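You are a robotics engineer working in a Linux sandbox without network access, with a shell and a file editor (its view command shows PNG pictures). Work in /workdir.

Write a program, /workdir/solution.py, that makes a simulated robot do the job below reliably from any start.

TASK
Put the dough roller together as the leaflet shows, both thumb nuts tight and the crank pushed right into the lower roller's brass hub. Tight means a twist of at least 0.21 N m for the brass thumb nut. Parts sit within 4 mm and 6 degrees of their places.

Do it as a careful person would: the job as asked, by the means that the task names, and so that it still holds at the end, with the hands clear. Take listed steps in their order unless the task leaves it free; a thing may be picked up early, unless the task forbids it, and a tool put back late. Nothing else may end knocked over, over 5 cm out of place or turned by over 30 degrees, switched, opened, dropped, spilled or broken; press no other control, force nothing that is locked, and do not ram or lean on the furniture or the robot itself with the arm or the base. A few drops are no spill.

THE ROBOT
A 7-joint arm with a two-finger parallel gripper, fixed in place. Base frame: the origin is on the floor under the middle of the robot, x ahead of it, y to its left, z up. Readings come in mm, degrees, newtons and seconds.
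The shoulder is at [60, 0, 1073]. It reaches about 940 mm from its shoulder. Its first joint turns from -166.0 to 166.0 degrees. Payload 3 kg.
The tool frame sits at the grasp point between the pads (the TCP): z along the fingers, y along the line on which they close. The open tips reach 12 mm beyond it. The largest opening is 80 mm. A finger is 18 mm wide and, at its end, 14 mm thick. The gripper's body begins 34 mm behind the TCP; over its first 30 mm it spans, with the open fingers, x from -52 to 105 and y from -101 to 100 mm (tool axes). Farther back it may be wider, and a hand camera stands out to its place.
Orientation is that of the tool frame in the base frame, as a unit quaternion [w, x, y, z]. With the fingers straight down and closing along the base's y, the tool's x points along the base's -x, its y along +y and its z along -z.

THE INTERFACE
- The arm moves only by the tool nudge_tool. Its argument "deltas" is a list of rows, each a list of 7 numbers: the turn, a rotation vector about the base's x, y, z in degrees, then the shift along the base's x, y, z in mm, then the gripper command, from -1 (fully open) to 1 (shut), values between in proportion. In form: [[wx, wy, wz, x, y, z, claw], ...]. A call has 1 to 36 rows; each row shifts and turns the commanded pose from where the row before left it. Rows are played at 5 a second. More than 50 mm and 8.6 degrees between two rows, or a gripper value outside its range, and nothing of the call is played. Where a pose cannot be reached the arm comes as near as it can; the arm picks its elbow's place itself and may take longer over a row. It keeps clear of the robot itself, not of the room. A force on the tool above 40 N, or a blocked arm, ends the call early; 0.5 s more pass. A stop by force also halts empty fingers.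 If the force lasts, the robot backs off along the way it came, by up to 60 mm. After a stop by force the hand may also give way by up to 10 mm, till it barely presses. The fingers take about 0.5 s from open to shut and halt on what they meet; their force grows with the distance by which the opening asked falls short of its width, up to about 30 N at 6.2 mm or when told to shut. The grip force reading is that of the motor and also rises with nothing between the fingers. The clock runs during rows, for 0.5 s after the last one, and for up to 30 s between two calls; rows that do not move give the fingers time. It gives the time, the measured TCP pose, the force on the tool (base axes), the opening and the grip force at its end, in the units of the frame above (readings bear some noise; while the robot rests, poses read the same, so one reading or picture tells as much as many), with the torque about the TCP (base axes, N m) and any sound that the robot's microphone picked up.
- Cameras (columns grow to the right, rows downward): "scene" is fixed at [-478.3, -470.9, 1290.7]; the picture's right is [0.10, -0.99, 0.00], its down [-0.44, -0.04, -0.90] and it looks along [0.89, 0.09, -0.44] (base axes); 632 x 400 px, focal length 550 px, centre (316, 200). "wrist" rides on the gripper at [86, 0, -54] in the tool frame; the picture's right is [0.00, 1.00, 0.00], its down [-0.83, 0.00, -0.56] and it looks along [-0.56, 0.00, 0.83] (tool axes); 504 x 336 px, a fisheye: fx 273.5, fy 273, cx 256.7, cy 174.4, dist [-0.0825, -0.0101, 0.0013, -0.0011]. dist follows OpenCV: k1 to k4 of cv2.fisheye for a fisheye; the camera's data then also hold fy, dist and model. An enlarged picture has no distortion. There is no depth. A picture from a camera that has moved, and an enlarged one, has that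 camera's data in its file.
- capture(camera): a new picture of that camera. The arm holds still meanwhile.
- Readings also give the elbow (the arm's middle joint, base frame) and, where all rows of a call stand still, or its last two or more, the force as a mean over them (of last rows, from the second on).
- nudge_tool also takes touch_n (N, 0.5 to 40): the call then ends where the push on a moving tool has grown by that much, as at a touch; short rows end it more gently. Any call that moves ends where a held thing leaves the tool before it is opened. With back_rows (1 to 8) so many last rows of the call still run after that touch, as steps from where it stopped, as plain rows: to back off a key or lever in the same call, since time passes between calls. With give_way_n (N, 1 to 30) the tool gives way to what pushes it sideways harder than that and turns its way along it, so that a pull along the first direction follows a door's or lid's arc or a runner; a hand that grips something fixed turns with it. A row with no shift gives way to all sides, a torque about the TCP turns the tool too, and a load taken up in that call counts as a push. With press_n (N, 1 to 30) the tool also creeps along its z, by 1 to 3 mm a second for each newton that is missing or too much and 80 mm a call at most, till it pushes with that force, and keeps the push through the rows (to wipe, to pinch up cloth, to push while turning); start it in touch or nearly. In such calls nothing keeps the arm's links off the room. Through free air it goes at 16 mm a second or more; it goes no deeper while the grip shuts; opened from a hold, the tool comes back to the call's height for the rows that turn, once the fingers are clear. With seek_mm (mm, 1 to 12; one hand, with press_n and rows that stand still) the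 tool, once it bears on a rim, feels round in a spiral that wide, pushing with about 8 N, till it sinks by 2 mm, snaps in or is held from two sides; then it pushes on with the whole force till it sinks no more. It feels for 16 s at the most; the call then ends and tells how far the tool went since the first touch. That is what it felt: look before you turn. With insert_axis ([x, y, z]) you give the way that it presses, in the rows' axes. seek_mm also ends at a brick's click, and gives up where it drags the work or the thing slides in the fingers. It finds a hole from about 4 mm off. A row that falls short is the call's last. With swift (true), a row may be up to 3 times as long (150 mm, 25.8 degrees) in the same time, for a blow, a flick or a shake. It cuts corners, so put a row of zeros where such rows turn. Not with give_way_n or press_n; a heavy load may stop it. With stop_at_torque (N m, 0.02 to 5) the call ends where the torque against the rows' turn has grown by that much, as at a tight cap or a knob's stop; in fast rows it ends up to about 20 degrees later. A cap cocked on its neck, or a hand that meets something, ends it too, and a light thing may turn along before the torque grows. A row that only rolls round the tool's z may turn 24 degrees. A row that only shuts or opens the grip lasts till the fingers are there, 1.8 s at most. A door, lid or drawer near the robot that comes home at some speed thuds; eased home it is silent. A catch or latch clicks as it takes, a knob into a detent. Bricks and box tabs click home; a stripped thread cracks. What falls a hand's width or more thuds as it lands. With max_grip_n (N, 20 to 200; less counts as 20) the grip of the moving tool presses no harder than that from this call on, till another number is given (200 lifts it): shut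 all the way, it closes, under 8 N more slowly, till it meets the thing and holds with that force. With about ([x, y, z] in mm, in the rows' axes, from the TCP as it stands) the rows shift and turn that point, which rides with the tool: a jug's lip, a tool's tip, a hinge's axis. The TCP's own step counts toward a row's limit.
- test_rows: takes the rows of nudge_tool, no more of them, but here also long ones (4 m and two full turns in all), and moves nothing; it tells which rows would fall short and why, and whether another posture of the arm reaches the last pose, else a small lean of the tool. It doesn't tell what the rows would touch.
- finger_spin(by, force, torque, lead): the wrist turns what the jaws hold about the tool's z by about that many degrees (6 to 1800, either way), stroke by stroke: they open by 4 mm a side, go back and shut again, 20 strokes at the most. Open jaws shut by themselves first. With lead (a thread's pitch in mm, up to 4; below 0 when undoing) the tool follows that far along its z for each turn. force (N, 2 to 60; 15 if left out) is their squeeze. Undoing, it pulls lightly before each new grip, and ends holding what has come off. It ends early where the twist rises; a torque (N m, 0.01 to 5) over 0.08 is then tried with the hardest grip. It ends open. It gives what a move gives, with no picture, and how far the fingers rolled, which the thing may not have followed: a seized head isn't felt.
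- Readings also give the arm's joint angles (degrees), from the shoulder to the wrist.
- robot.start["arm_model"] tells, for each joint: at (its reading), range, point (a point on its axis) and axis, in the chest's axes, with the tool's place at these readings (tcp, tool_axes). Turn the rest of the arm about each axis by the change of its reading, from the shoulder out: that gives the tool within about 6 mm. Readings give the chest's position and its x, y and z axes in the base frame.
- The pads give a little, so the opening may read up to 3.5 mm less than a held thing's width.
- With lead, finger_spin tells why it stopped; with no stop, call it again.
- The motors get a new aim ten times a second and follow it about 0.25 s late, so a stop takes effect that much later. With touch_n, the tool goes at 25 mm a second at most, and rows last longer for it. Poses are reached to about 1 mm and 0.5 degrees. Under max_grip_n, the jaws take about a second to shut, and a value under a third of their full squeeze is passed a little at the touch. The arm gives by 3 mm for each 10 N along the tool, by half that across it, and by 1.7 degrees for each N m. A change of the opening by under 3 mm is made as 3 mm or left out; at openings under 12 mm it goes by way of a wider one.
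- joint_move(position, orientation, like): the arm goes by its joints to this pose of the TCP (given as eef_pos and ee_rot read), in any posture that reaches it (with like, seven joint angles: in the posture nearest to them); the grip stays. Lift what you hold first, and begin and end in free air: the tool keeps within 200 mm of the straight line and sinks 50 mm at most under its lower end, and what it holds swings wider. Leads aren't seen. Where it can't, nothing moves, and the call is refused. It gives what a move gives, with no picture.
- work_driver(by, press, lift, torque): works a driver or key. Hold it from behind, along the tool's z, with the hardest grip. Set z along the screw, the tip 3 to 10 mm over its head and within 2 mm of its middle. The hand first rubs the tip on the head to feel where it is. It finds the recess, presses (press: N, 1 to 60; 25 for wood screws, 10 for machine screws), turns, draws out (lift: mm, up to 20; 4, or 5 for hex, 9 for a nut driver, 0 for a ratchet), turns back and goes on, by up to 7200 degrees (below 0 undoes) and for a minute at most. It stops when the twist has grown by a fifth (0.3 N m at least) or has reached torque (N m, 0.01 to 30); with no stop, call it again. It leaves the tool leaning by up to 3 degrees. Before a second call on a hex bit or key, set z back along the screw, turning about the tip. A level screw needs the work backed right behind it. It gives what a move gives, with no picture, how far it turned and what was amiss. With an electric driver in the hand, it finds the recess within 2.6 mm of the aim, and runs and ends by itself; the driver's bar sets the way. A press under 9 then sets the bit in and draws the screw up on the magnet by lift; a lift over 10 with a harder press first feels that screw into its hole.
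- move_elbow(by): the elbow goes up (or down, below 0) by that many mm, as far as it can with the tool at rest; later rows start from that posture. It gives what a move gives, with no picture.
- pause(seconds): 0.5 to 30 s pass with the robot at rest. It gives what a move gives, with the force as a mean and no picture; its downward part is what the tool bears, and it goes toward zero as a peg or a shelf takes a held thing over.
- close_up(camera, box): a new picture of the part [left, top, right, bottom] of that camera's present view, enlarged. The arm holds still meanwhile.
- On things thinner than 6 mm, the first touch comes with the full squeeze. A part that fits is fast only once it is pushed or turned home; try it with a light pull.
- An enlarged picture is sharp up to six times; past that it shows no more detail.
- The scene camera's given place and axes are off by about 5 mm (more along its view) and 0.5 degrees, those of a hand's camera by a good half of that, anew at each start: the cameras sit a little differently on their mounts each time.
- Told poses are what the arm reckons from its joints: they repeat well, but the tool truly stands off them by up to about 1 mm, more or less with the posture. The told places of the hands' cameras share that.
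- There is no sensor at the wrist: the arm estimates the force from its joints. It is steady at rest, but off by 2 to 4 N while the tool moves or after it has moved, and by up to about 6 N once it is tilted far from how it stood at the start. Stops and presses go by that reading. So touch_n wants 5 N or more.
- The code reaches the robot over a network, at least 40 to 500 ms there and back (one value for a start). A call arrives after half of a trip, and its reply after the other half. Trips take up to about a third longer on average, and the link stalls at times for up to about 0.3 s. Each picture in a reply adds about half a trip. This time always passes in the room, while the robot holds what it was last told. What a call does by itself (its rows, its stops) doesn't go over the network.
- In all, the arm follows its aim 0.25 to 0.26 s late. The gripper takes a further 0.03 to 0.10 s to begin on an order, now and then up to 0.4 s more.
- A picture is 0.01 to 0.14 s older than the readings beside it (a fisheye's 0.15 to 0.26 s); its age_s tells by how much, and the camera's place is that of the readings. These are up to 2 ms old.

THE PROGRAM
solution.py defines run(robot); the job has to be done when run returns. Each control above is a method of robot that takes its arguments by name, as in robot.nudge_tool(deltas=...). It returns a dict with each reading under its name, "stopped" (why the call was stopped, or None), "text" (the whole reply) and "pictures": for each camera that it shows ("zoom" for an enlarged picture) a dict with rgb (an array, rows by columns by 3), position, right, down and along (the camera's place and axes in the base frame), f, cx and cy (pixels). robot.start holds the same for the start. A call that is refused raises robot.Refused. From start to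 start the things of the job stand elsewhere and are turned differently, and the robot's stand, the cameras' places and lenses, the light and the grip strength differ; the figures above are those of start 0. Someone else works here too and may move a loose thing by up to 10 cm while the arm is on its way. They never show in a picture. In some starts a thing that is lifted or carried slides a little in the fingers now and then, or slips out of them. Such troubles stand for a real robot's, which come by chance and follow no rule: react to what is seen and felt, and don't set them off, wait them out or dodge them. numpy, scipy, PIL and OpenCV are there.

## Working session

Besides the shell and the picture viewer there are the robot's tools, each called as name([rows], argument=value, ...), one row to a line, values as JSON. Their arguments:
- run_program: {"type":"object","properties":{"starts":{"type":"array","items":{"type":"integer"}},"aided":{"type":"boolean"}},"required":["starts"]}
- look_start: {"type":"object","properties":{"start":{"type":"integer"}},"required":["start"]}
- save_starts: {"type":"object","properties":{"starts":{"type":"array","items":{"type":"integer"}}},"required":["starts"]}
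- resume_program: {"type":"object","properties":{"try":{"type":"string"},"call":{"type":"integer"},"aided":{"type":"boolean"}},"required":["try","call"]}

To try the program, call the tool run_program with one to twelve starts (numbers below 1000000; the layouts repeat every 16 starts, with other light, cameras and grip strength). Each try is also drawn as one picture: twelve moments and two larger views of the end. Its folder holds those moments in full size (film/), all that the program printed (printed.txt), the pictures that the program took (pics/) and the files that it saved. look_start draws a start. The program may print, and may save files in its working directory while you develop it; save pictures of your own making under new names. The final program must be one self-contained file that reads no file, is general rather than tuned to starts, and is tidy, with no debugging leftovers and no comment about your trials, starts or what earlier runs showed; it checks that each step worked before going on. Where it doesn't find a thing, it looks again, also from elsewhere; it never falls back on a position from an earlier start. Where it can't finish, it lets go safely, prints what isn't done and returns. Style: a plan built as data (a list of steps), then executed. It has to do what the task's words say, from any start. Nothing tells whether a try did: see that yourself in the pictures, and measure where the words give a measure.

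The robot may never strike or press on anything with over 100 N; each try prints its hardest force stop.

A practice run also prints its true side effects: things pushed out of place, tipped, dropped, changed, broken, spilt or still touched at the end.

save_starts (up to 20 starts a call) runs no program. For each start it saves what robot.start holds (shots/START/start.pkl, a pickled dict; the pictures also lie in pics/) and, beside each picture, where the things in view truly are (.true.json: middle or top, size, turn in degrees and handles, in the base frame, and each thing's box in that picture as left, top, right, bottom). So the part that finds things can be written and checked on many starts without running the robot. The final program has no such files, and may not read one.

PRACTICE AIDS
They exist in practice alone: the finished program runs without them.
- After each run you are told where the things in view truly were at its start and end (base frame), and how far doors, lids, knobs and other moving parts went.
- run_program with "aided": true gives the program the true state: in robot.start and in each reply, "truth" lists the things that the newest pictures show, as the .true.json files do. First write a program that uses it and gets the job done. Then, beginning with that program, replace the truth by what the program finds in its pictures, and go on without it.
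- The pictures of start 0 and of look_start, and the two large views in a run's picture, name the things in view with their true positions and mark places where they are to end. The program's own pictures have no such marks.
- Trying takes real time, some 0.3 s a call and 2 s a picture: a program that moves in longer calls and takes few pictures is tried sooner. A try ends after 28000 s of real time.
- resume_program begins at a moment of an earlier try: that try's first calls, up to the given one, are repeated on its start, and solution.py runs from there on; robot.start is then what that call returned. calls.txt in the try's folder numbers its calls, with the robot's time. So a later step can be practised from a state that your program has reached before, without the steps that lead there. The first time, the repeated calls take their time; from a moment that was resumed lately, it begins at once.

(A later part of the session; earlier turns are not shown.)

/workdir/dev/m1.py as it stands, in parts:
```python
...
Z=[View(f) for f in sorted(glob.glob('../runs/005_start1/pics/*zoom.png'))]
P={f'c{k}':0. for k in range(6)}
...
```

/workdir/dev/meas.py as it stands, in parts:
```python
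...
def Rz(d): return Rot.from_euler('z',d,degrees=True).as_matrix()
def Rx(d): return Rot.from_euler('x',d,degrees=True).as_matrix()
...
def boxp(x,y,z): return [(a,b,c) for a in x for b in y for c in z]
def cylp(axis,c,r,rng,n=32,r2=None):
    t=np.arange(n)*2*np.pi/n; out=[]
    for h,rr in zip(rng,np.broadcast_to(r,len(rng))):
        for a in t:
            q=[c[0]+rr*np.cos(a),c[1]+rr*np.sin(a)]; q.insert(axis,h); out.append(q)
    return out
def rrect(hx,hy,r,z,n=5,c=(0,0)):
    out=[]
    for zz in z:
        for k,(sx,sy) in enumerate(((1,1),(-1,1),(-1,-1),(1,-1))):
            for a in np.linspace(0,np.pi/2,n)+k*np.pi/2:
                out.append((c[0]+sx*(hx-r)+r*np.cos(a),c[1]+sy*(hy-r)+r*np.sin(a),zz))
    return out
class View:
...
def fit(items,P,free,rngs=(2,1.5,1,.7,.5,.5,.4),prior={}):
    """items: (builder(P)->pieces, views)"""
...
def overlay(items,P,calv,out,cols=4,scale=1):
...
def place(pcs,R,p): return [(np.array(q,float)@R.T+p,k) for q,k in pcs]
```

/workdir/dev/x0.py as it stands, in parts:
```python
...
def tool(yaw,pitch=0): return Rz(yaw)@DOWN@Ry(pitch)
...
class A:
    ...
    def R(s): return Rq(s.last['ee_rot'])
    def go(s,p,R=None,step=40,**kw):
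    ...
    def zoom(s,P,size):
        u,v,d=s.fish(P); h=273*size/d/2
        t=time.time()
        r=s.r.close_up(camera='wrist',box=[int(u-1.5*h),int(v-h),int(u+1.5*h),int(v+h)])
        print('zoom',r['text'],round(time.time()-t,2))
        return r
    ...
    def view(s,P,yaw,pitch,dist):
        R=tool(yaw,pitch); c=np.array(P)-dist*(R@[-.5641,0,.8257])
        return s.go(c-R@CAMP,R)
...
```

View /tmp/m.png

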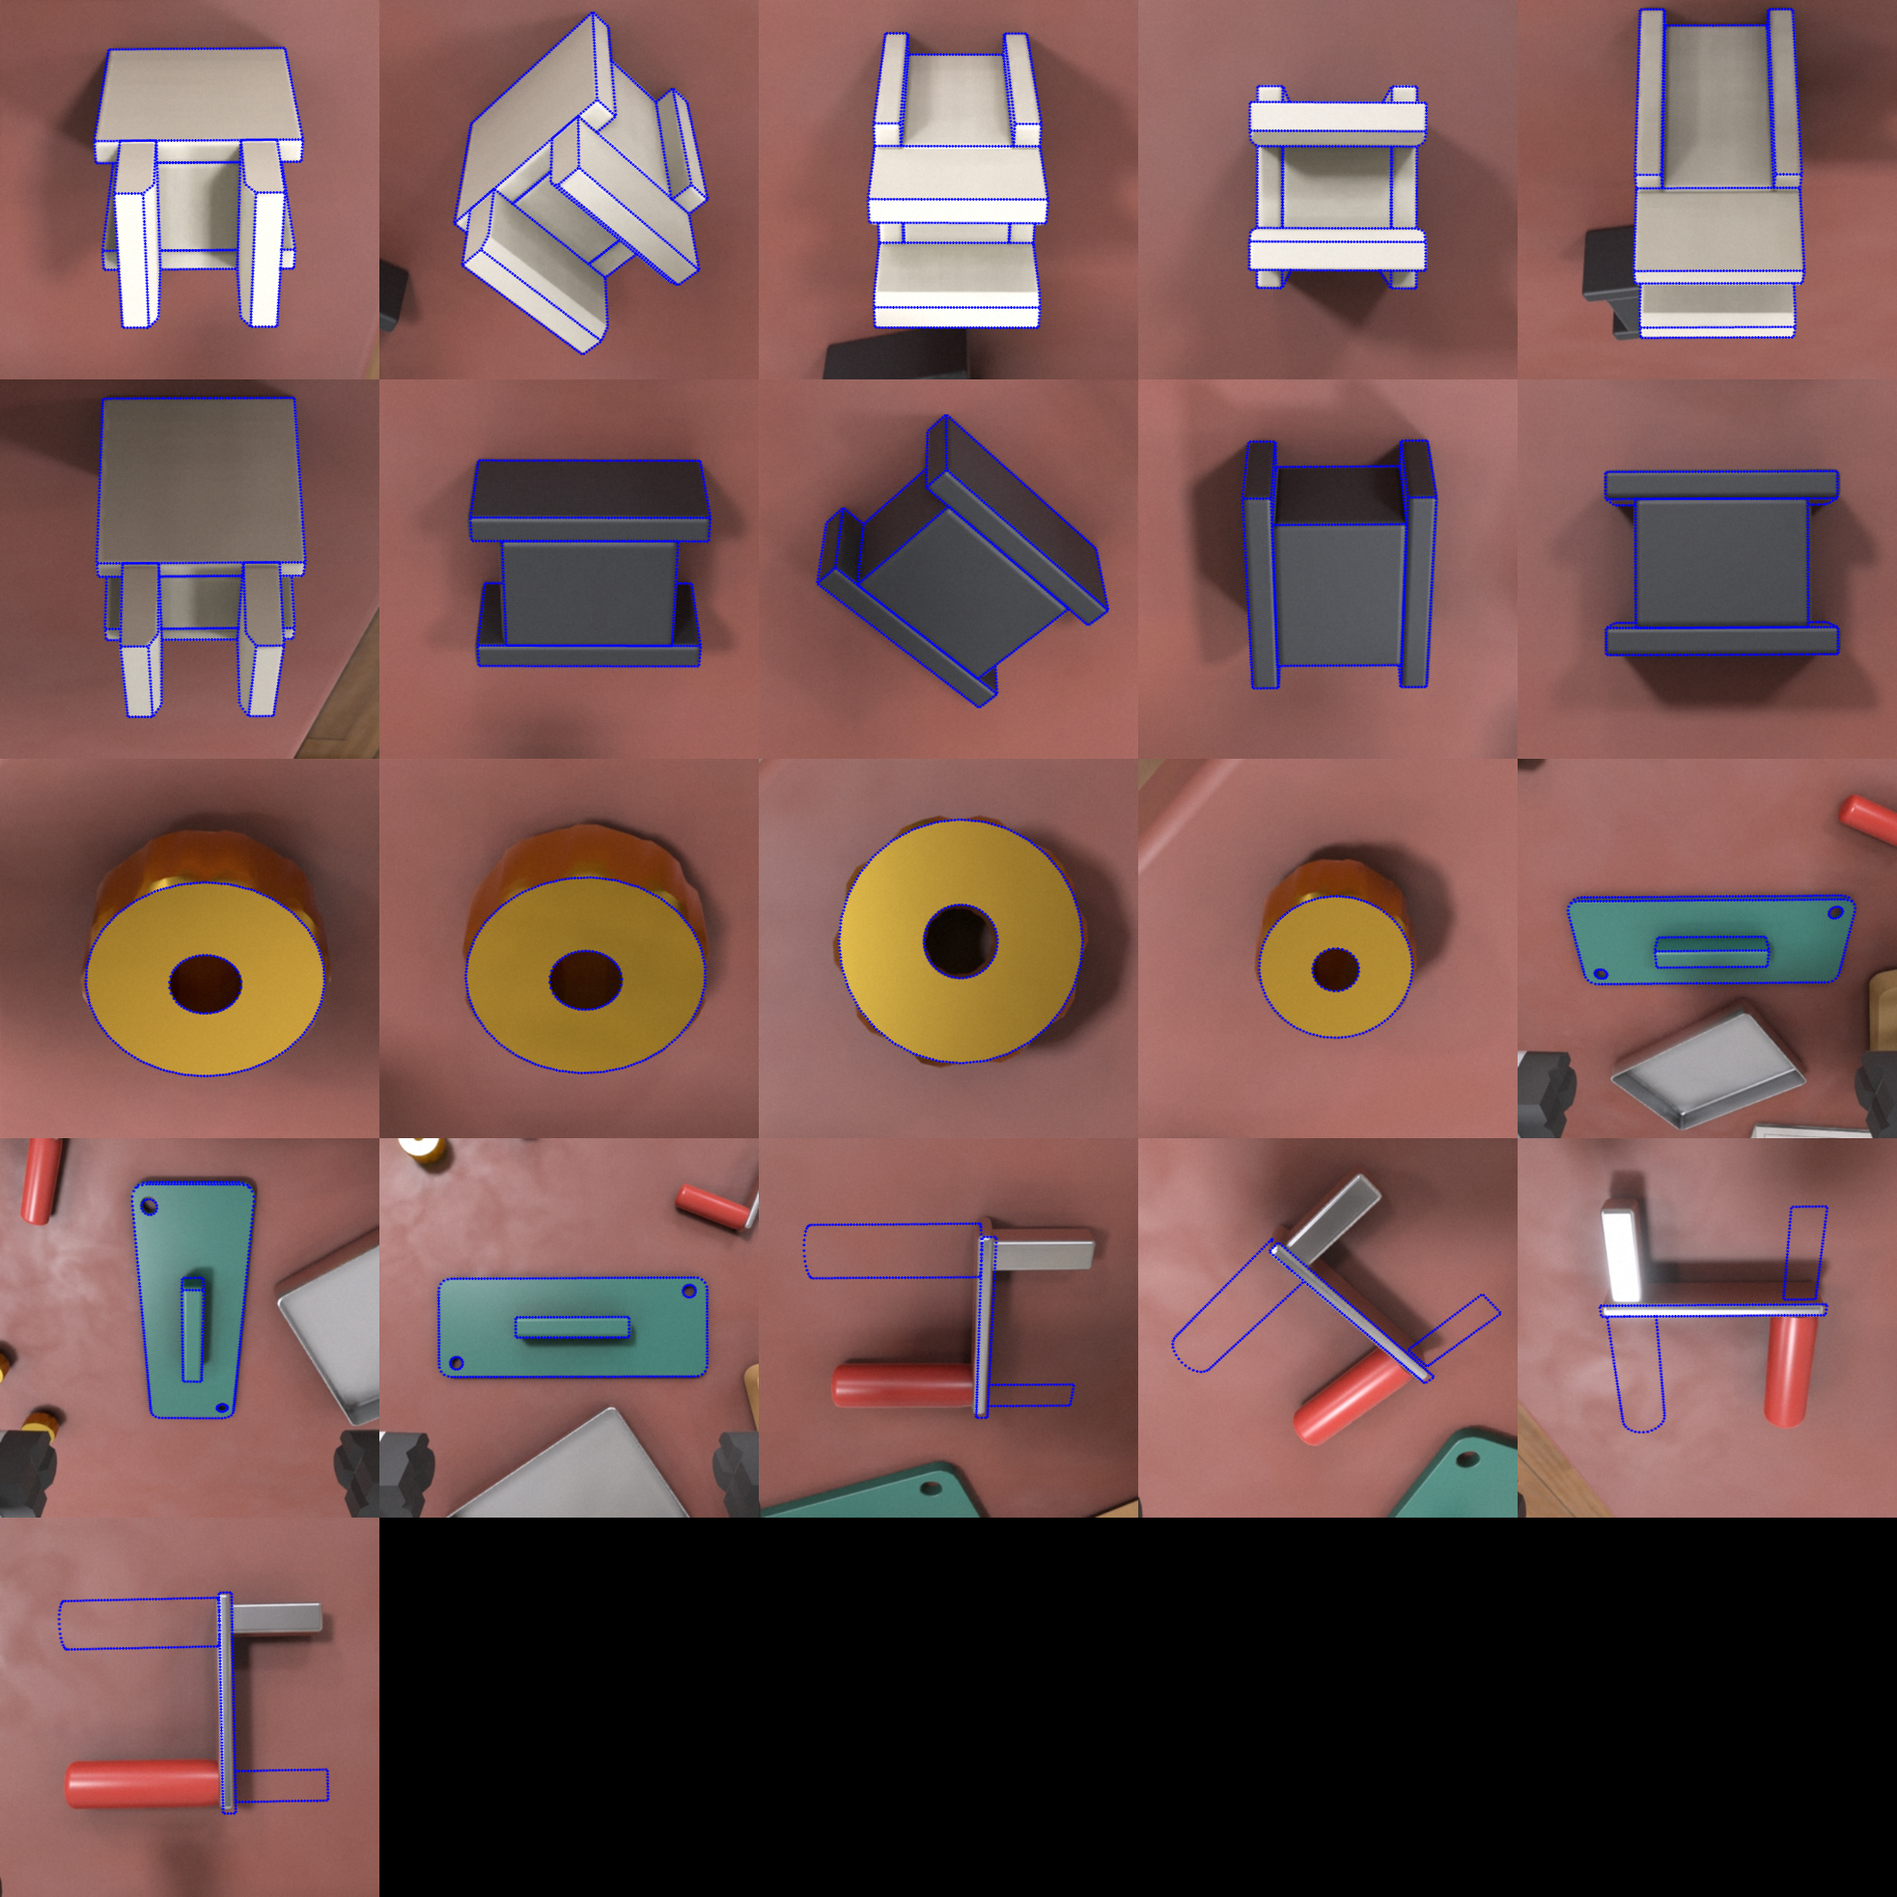

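```bash
cd /workdir/dev; cat > m2.py <<'EOF'
from meas import *
import pickle
exec(open('m1.py').read().split('items=')[0].split('\n',1)[1])
P.update(pickle.load(open('/tmp/P1.pkl','rb')))
P.update(ksy=-27.,khy=27.)
Y=[View(f) for f in sorted(glob.glob('../runs/006_start1/pics/*zoom.png'))]
for k,v in enumerate(Y):
    v.key=f'w{k//5 if k<30 else 6+(k-30)//3}_'
    for a in 'uvw': P[v.key+a]=0.
P.update(fx=403.,fy=382.,fa=-31.,fhx=112.,fhy=75.,fb=18.,fr=9.,fu0=77.,fu1=93.,fs=12.5,fo=35.,ft=156.,fk=46.,fcx=1.5,fcy=2.,fcz=3.,fsx=85.,fsy=26.,fsr=4.,fst=182.,frx=60.,fr0=57.,fr1=63.,frz=24.,ffy=54.,ffz=25.)
def frame(P):
    g=lambda k:P['f'+k]; pc=[(rrect(g('hx'),g('hy'),g('r'),(0,g('b'))),'s')]
    for s in (1,-1):
        X=(s*g('u0'),s*g('u1'))
        pc.append((boxp(X,(-g('o'),g('o')),(g('b'),g('k'))),'s'))
        pc.append((boxp(X,(-g('fy'),g('fy')),(g('b'),g('fz'))),'s'))
        pc.append((boxp((-g('rx'),g('rx')),(s*g('r0'),s*g('r1')),(g('b'),g('rz'))),'s'))
        pc.append((cylp(2,(s*g('sx'),s*g('sy')),g('sr'),(g('t'),g('st')-.5),16),'s'))
        for t in (1,-1):
            pc.append((boxp(X,(t*g('s'),t*g('o')),(g('k'),g('t')-g('cz')))+boxp((s*(g('u0')+g('cx')),s*(g('u1')-g('cx'))),(t*(g('s')+g('cy')),t*g('o')),(g('t'),)),'s'))
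    return place(pc,Rz(g('a')),[g('x'),g('y'),740])
P.update(tx=628.,ty=249.,ta=-11.,thx=74.,thy=55.,th=20.,tr=6.)
def pan(P):
    g=lambda k:P['t'+k]
    return place([(rrect(g('hx'),g('hy'),g('r'),(0,g('h'))),'top')],Rz(g('a')),[g('x'),g('y'),740])
P.update(rx=227-12.5*np.cos(np.radians(-57)),ry=581-12.5*np.sin(np.radians(-57)),ra=-57.,rz=28.,rr=22.5,rl=71.,rar=5.,ral=101.,rh0=101.,rh1=126.,rhr=11.,rsk=5.2,rro=11.,qx=282.,qy=633.,qa=-57.)
def drive(P):
    g=lambda k:P['r'+k]
    pc=[(cylp(0,(0,0),g('r'),(-g('l'),g('l'))),'s'),(cylp(0,(0,0),g('ar'),(-g('al'),g('al'))),'s'),(cylp(0,(0,0),g('hr'),(g('h0'),g('h1'))),'s')]
    return place(pc,Rz(g('a')),[g('x'),g('y'),740+g('z')])
def socket(P):
    g=lambda k:P['r'+k]
    return drive(P)+place([(np.array([(g('h1')+.1,a*g('sk'),b*g('sk')) for a,b in ((1,1),(-1,1),(-1,-1),(1,-1))])@Rx(g('ro')).T,'loop')],Rz(g('a')),[g('x'),g('y'),740+g('z')])
def plain(P):
    g=lambda k:P['r'+k]
    pc=[(cylp(0,(0,0),g('r'),(-g('l'),g('l'))),'s'),(cylp(0,(0,0),g('ar'),(-g('al'),g('al'))),'s')]
    return place(pc,Rz(P['qa']),[P['qx'],P['qy'],740+g('z')])
items=[(frame,Y[0:30]),(pan,Z[21:24]),(crank,Z[10:14]),(drive,Y[30:39]),(socket,Y[39:40]),(plain,[Y[30],Y[33],Y[36]])]
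pose='fx fy fa tx ty ta kx ky ka rx ry ra qx qy qa'.split()
prior={k:(0,0.15) for k in P if k[0] in 'vw'}
calv=fit(items,P,pose,rngs=(3,2))
calv=fit(items,P,[k for k in P if k[0] in 'ftkrq' and k not in('kz',)],rngs=(3,3,2.5,2,2,1.5,1))
P['ksy']+=0
calv=fit(items+[(block,Z[0:6]),(pad,Z[6:10]),(nut,Z[14:18]),(plate,Z[18:21])],P,[k for k in P if k not in('kz',)],rngs=(1,.7,.5,.5),prior=prior)
overlay([(frame,Y[0:20])],P,calv,'/tmp/m.png',cols=5,scale=0.78)
overlay(items[1:],P,calv,'/tmp/m2.png',cols=5,scale=0.78)
pickle.dump(P,open('/tmp/P2.pkl','wb'))
EOF
time python3 m2.py | sed "s/'[vw][0-9]*_\?[uvw]': [-0-9.]*, //g"
```

```text
rg 3 n 23290 med 0.714
rg 2 n 23300 med 0.611
{'fx': 403.6, 'fy': 381.37, 'fa': -31.0, 'tx': 627.79, 'ty': 248.78, 'ta': -11.58, 'kx': 363.89, 'ky': 166.37, 'ka': -67.17, 'rx': 219.96, 'ry': 591.43, 'ra': -56.94, 'qx': 281.33, 'qy': 631.36, 'qa': -56.93}
rg 3 n 23306 med 0.367
rg 3 n 23535 med 0.34
rg 2.5 n 23144 med 0.316
rg 2 n 23456 med 0.304
rg 2 n 23120 med 0.301
rg 1.5 n 23437 med 0.292
rg 1 n 23375 med 0.273
{'kx': 363.89, 'ky': 166.69, 'ka': -67.09, 'ks0': -41.89, 'ks1': -12.18, 'ka1': -7.92, 'kh1': 40.71, 'ksy': -26.98, 'ksw': 4.58, 'khy': 26.72, 'khr': 7.93, 'kay': 34.23, 'kaz': 6.74, 'fx': 403.38, 'fy': 381.22, 'fa': -30.98, 'fhx': 112.02, 'fhy': 74.76, 'fb': 21.78, 'fr': 10.09, 'fu0': 77.28, 'fu1': 92.7, 'fs': 12.67, 'fo': 35.6, 'ft': 155.83, 'fk': 49.44, 'fcx': -0.11, 'fcy': 1.46, 'fcz': 2.25, 'fsx': 84.9, 'fsy': 25.87, 'fsr': 3.64, 'fst': 181.54, 'frx': 59.71, 'fr0': 56.76, 'fr1': 64.39, 'frz': 27.34, 'ffy': 55.35, 'ffz': 22.52, 'tx': 627.45, 'ty': 248.77, 'ta': -11.57, 'thx': 73.52, 'thy': 54.71, 'th': 20.25, 'tr': 5.74, 'rx': 220.44, 'ry': 590.75, 'ra': -56.92, 'rz': 27.54, 'rr': 22.35, 'rl': 70.25, 'rar': 5.85, 'ral': 99.84, 'rh0':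 99.5, 'rh1': 125.12, 'rhr': 11.25, 'rsk': 5.2, 'rro': 6.8, 'qx': 281.94, 'qy': 630.62, 'qa': -56.99}
rg 1 n 29560 med 0.156
rg 0.7 n 29816 med 0.143
rg 0.5 n 29503 med 0.135
rg 0.5 n 29761 med 0.134
{'c0': -1.34, 'c1': 1.52, 'c2': 3.99, 'c3': -0.04, 'c4': -0.03, 'c5': 0.24, 'bx': 58.61, 'by': 414.03, 'ba': 142.71, 'bhx': 12.58, 'bhy': 15.92, 'bfi': 8.57, 'bcy': 11.79, 'bfh': 32.23, 'bei': 6.46, 'beo': 11.99, 'bh': 46.39, 'bch': 1.45, 'px': 107.79, 'py': 462.2, 'pa': 66.82, 'phx': 12.42, 'phy': 15.72, 'pfi': 8.73, 'pcy': 11.68, 'ph': 15.49, 'nx': 440.56, 'ny': 13.54, 'nr': 14.28, 'nh': 16.77, 'ni': 4.31, 'lx': 526.95, 'ly': 151.33, 'la': -45.07, 'lhx': 97.57, 'lhy': 35.91, 'lt': 5.81, 'lgx': 38.45, 'lgy': 6.93, 'lh': 23.03, 'lox': 84.92, 'loy': 25.95, 'lor': 4.63, 'lr': 7.98, 'kx': 363.87, 'ky': 166.75, 'ka': -66.7, 'ks0': -41.95, 'ks1': -12.02, 'ka1': -7.74, 'kh1': 40.36, 'ksy': -27.05, 'ksw': 4.59, 'khy': 26.81, 'khr': 8.0, 'kay': 34.34, 'kaz': 6.68, 'fx': 403.22, 'fy': 381.62, 'fa': -30.57, 'fhx': 111.84, 'fhy': 74.79, 'fb': 22.24, 'fr': 9.82, 'fu0': 77.26, 'fu1': 92.65, 'fs': 12.59, 'fo': 35.66, 'ft': 156.33, 'fk': 50.33, 'fcx': -0.12, 'fcy': 1.8, 'fcz': 2.58, 'fsx': 84.93, 'fsy': 25.96, 'fsr': 4.02, 'fst': 181.59, 'frx': 59.53, 'fr0': 56.7, 'fr1': 64.41, 'frz': 27.69, 'ffy': 55.4, 'ffz': 23.12, 'tx': 627.62, 'ty': 249.05, 'ta': -11.11, 'thx': 73.73, 'thy': 54.81, 'th': 20.36, 'tr': 5.9, 'rx': 220.38, 'ry': 590.86, 'ra': -56.56, 'rz': 27.72, 'rr': 22.45, 'rl': 70.33, 'rar': 5.95, 'ral': 100.06, 'rh0': 99.53, 'rh1': 125.19, 'rhr': 11.31, 'rsk': 5.05, 'rro': 6.14, 'qx': 281.62, 'qy': 631.26, 'qa': -56.5}
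real	0m28.847s
user	0m29.498s
sys	0m0.786s
```

View /tmp/m.png

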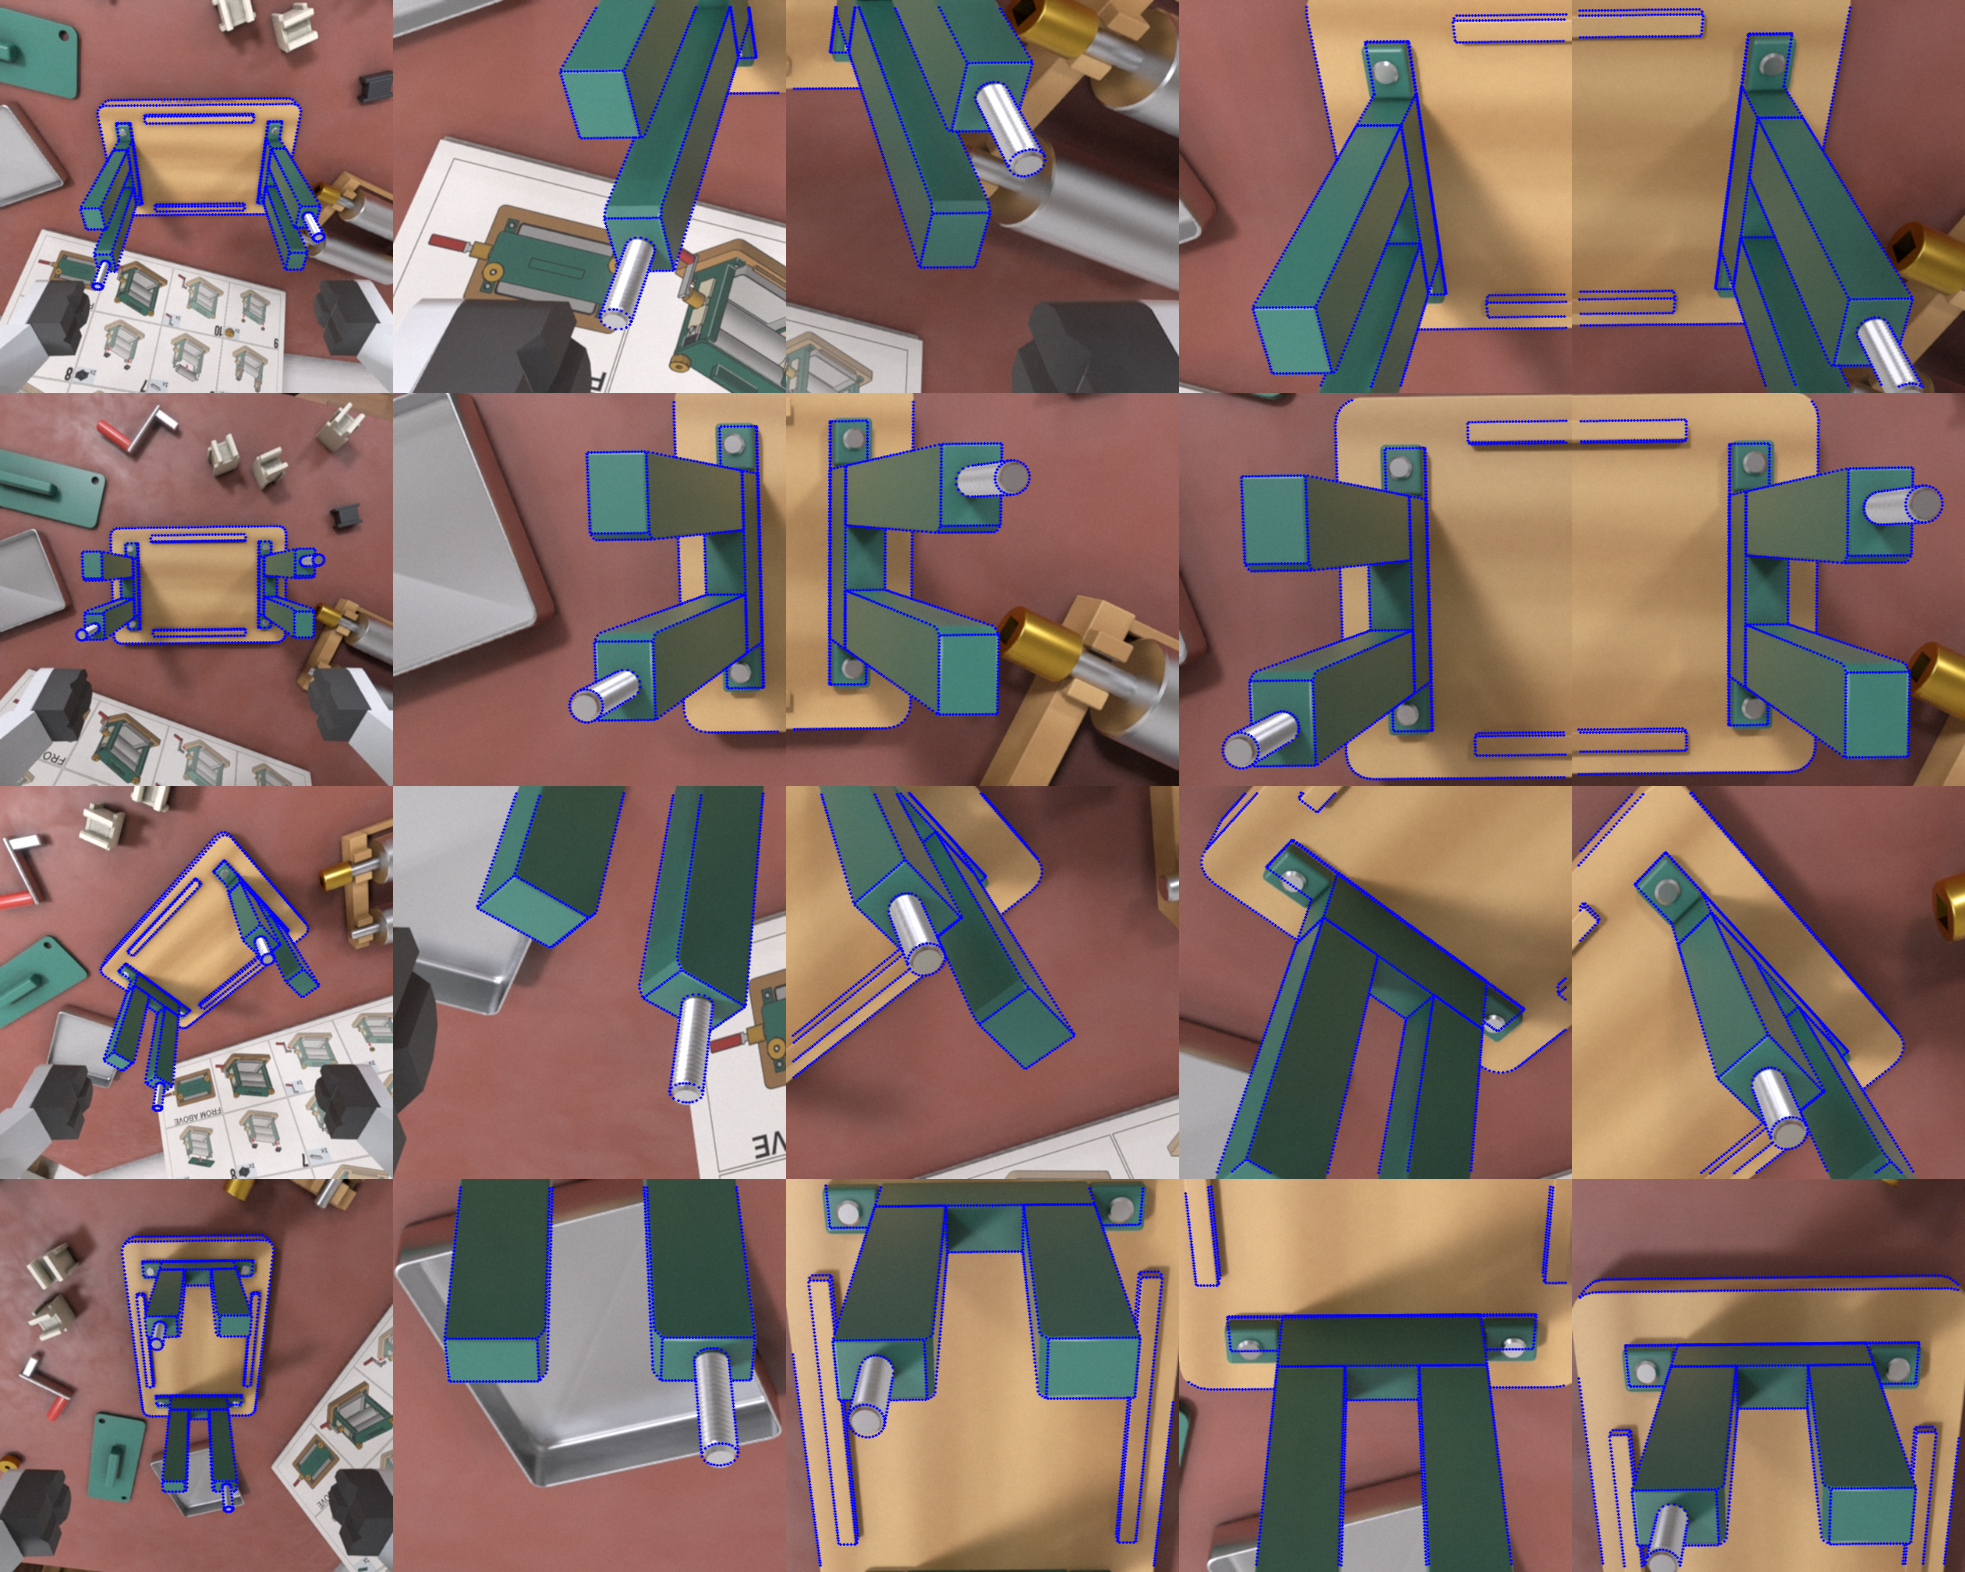

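View /tmp/m2.png

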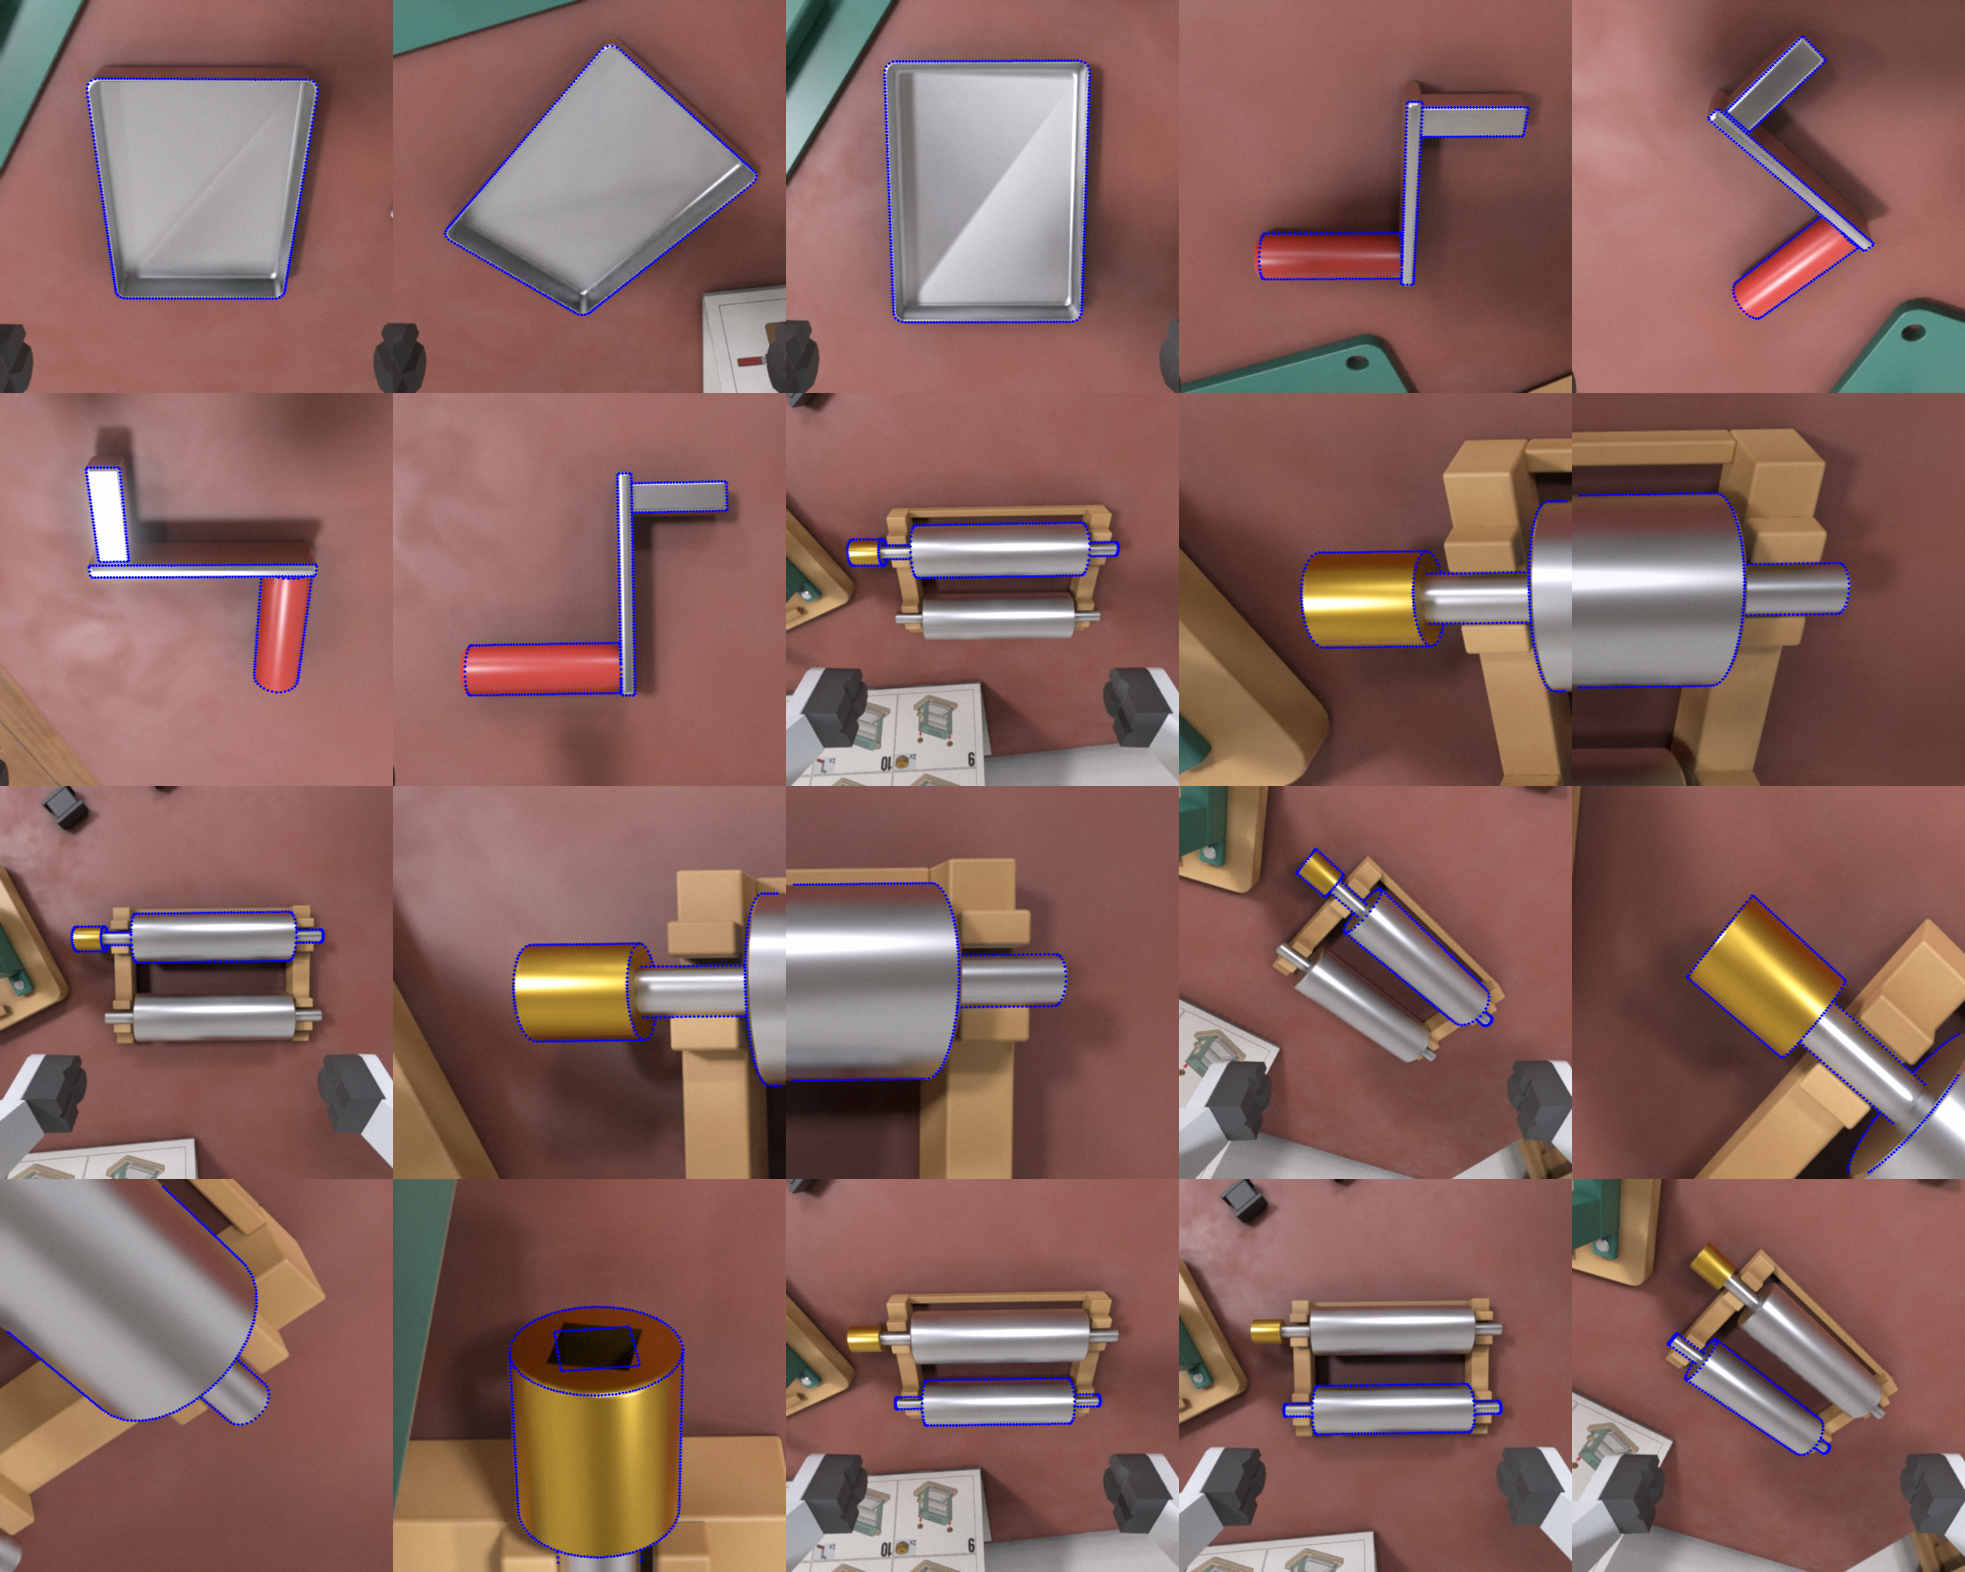

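```bash
cd /workdir; cat dev/x0.py > solution.py; cat >> solution.py <<'EOF'
def run(robot):
    a=A(robot)
    def raw(rows,**kw):
        p0=a.p;R0=a.R
        a.last=robot.nudge_tool(deltas=rows,**kw)
        print('raw',np.sum(rows,0)[:6].round(2),'moved',(a.p-p0).round(1),Rot.from_matrix(a.R@R0.T).as_rotvec(degrees=True).round(2),'at',a.p,a.last['ft_force'],a.last['wrist_torque'],a.last['time_s'])
    G=np.array([403,382,1000.])
    a.go(G,tool(59))
    for k in range(3): raw([[0,0,0,0,0,0,-1]])
    for k in range(6): raw([[0,0,0,0.3,0,0,-1]])
    for k in range(6): raw([[0,0,0,-0.3,0,0,-1]])
    for k in range(4): raw([[0,0,0,0,1,0,-1]])
    for k in range(4): raw([[0,0,0,0,0,-1,-1]])
    for k in range(4): raw([[0,0,0.2,0,0,0,-1]])
    for k in range(6): raw([[0,0,0,0,0,-5,-1]]*2)
    for k in range(6): raw([[0,0,0,0,0,5,-1]]*2+[[0,0,0,0,0,0,-1]]*3)
    for k in range(6): a.go(G,tool(59))
    for k in range(3):
        r=robot.pause(seconds=0.5); print(r['eef_pos'],r['ee_rot'],r['ft_force'])
    # leaflet
    L=np.array([611,585,873.]); RL=Rz(-52)
    a.view(L+RL@[0,-30,0],38,-15,330)
    for x,z in ((-130,80),(-30,80),(60,80),(150,80),(-130,0),(-30,0),(60,0),(150,0),(-130,-75),(-30,-75),(60,-75),(150,-75)):
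        a.zoom(L+RL@[x,-30+z*0.45,z-10],90)
EOF
```

```text
(no output)
```

run_program(starts=[1])

```text
start 1: the program ran to its end; ended at 62 s after 62 calls; force stops 0; side effects: none; picture: runs/007_start1/film.png
truly, at the start (base frame, mm): dough roller frame middle [403.0, 382.0, 831.0], turned -31.0 degrees; steel flour pan middle [628.0, 249.0, 750.0], turned -11.0 degrees; cream bearing block middle [252.0, 303.0, 763.0], turned 172.0 degrees; cream bearing block middle [154.0, 306.0, 763.0], turned 19.0 degrees; cream bearing block middle [293.0, 260.0, 763.0], turned 80.0 degrees; cream bearing block middle [58.0, 414.0, 763.0], turned 143.0 degrees; black pressure pad middle [191.0, 405.0, 748.0], turned 71.0 degrees; black pressure pad middle [108.0, 462.0, 748.0], turned 67.0 degrees; drive roller middle [227.0, 581.0, 768.0], turned -57.0 degrees; plain roller middle [282.0, 633.0, 768.0], turned -57.0 degrees; green bridge plate middle [527.0, 152.0, 752.0], turned -45.0 degrees; crank with a red handle middle [364.0, 167.0, 748.0], turned -67.0 degrees; brass thumb nut middle [440.0, 14.0, 748.0], turned -27.0 degrees; brass thumb nut middle [507.0, -19.0, 748.0], turned 44.0 degrees; wooden roller cradle middle [250.0, 612.0, 755.0], turned -57.0 degrees; leaflet middle [611.0, 585.0, 873.0], turned -52.0 degrees
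truly, at the end (base frame, mm): dough roller frame middle [403.0, 382.0, 831.0], turned -31.0 degrees; steel flour pan middle [628.0, 249.0, 750.0], turned -11.0 degrees; cream bearing block middle [252.0, 303.0, 763.0], turned 172.0 degrees; cream bearing block middle [154.0, 306.0, 763.0], turned 19.0 degrees; cream bearing block middle [293.0, 260.0, 763.0], turned 80.0 degrees; cream bearing block middle [58.0, 414.0, 763.0], turned 143.0 degrees; black pressure pad middle [191.0, 405.0, 748.0], turned 71.0 degrees; black pressure pad middle [108.0, 462.0, 748.0], turned 67.0 degrees; drive roller middle [227.0, 581.0, 768.0], turned -57.0 degrees; plain roller middle [282.0, 633.0, 768.0], turned -57.0 degrees; green bridge plate middle [527.0, 152.0, 752.0], turned -45.0 degrees; crank with a red handle middle [364.0, 167.0, 748.0], turned -67.0 degrees; brass thumb nut middle [440.0, 14.0, 748.0], turned -27.0 degrees; brass thumb nut middle [507.0, -19.0, 748.0], turned 44.0 degrees; leaflet middle [611.0, 585.0, 873.0], turned -52.0 degrees; wooden roller cradle middle [250.0, 612.0, 755.0], turned -57.0 degrees
955.5] [-0.7, 0.1, 0.0] [0.06, -0.08, -0.25] 38.7
raw [ 0  0  0  0  0 10] moved [ 0.2 -0.1 10.5] [0. 0. 0.] at [403.5 386.5 966. ] [-0.8, 0.9, -0.1] [-0.11, -0.16, 0.0] 40.4
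raw [ 0  0  0  0  0 10] moved [0.1 0.1 9.4] [0. 0. 0.] at [403.6 386.6 975.4] [-0.6, -0.3, 0.7] [0.02, 0.03, -0.2] 42.2
raw [ 0  0  0  0  0 10] moved [-0.3 -0.3 10.4] [0. 0. 0.] at [403.3 386.3 985.8] [-0.7, -0.5, 0.6] [-0.2, -0.12, -0.14] 44.0
raw [ 0  0  0  0  0 10] moved [ 0.1 -0.1  9.9] [0. 0. 0.] at [403.4 386.2 995.7] [-0.3, -0.5, 0.7] [-0.14, -0.07, -0.07] 45.8
go [ 403.  382. 1000.] -> [ 403.1  381.7 1000.2] rot err [-0.18  0.56  0.18] F [0.6, -0.2, -0.8] None [53.5, -1.1, -5.4, 131.1, -0.5, 49.5, -10.4] [] 1.27
go [ 403.  382. 1000.] -> [ 402.5  382.4 1000.1] rot err [ 0.01 -0.26  0.08] F [0.3, 0.1, 1.2] None [53.5, -0.8, -5.4, 130.6, 0.1, 50.3, -10.8] [] 0.76
go [ 403.  382. 1000.] -> [ 403.3  381.9 1000.3] rot err [ 0.01 -0.26  0.08] F [0.0, -0.5, 1.0] None [53.4, -0.8, -5.4, 130.6, 0.1, 50.3, -10.9] [] 0.7
go [ 403.  382. 1000.] -> [ 403.1  382.  1000.2] rot err [ 0.24  0.27 -0.33] F [-0.8, -0.3, 1.1] None [53.5, -0.8, -5.3, 130.7, -0.6, 50.2, -10.8] [] 0.72
go [ 403.  382. 1000.] -> [403.2 381.8 999.4] rot err [ 0.01 -0.26  0.08] F [-0.5, 0.4, 2.6] None [53.4, -0.7, -5.4, 130.7, 0.1, 50.1, -10.9] [] 0.74
go [ 403.  382. 1000.] -> [ 402.3  382.6 1000.5] rot err [-0.07  0.36  0.08] F [0.3, -0.8, 1.0] None [53.5, -1.0, -5.3, 131.0, -0.4, 49.7, -10.3] [] 0.76
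[402.5, 382.5, 1000.4] [0.002, -0.491, 0.871, -0.001] [0.1, -0.2, 1.0]
[402.5, 382.5, 1000.5] [0.002, -0.491, 0.871, -0.001] [0.3, -0.4, 1.1]
[402.5, 382.5, 1000.5] [0.002, -0.491, 0.871, -0.001] [0.2, -0.4, 0.9]
go [ 466.6  472.2 1058.1] -> [ 466.5  472.4 1058. ] rot err [-0.13 -0.22  0.18] F [-0.6, -1.3, 0.9] None [54.1, 6.8, -4.4, 116.4, -3.4, 42.2, 14.3] [] 1.12
zoom 3.42 times; it has an f, cx and cy of its own 1.72
zoom 4.02 times; it has an f, cx and cy of its own 1.1
zoom 3.89 times; it has an f, cx and cy of its own 1.03
zoom 3.25 times; it has an f, cx and cy of its own 1.0
zoom 3.95 times; it has an f, cx and cy of its own 1.08
zoom 4.45 times; it has an f, cx and cy of its own 1.0
zoom 4.35 times; it has an f, cx and cy of its own 0.96
zoom 3.82 times; it has an f, cx and cy of its own 1.04
zoom 4.18 times; it has an f, cx and cy of its own 1.14
zoom 4.70 times; it has an f, cx and cy of its own 0.98
zoom 4.56 times; it has an f, cx and cy of its own 1.02
zoom 4.01 times; it has an f, cx and cy of its own 1.0
```

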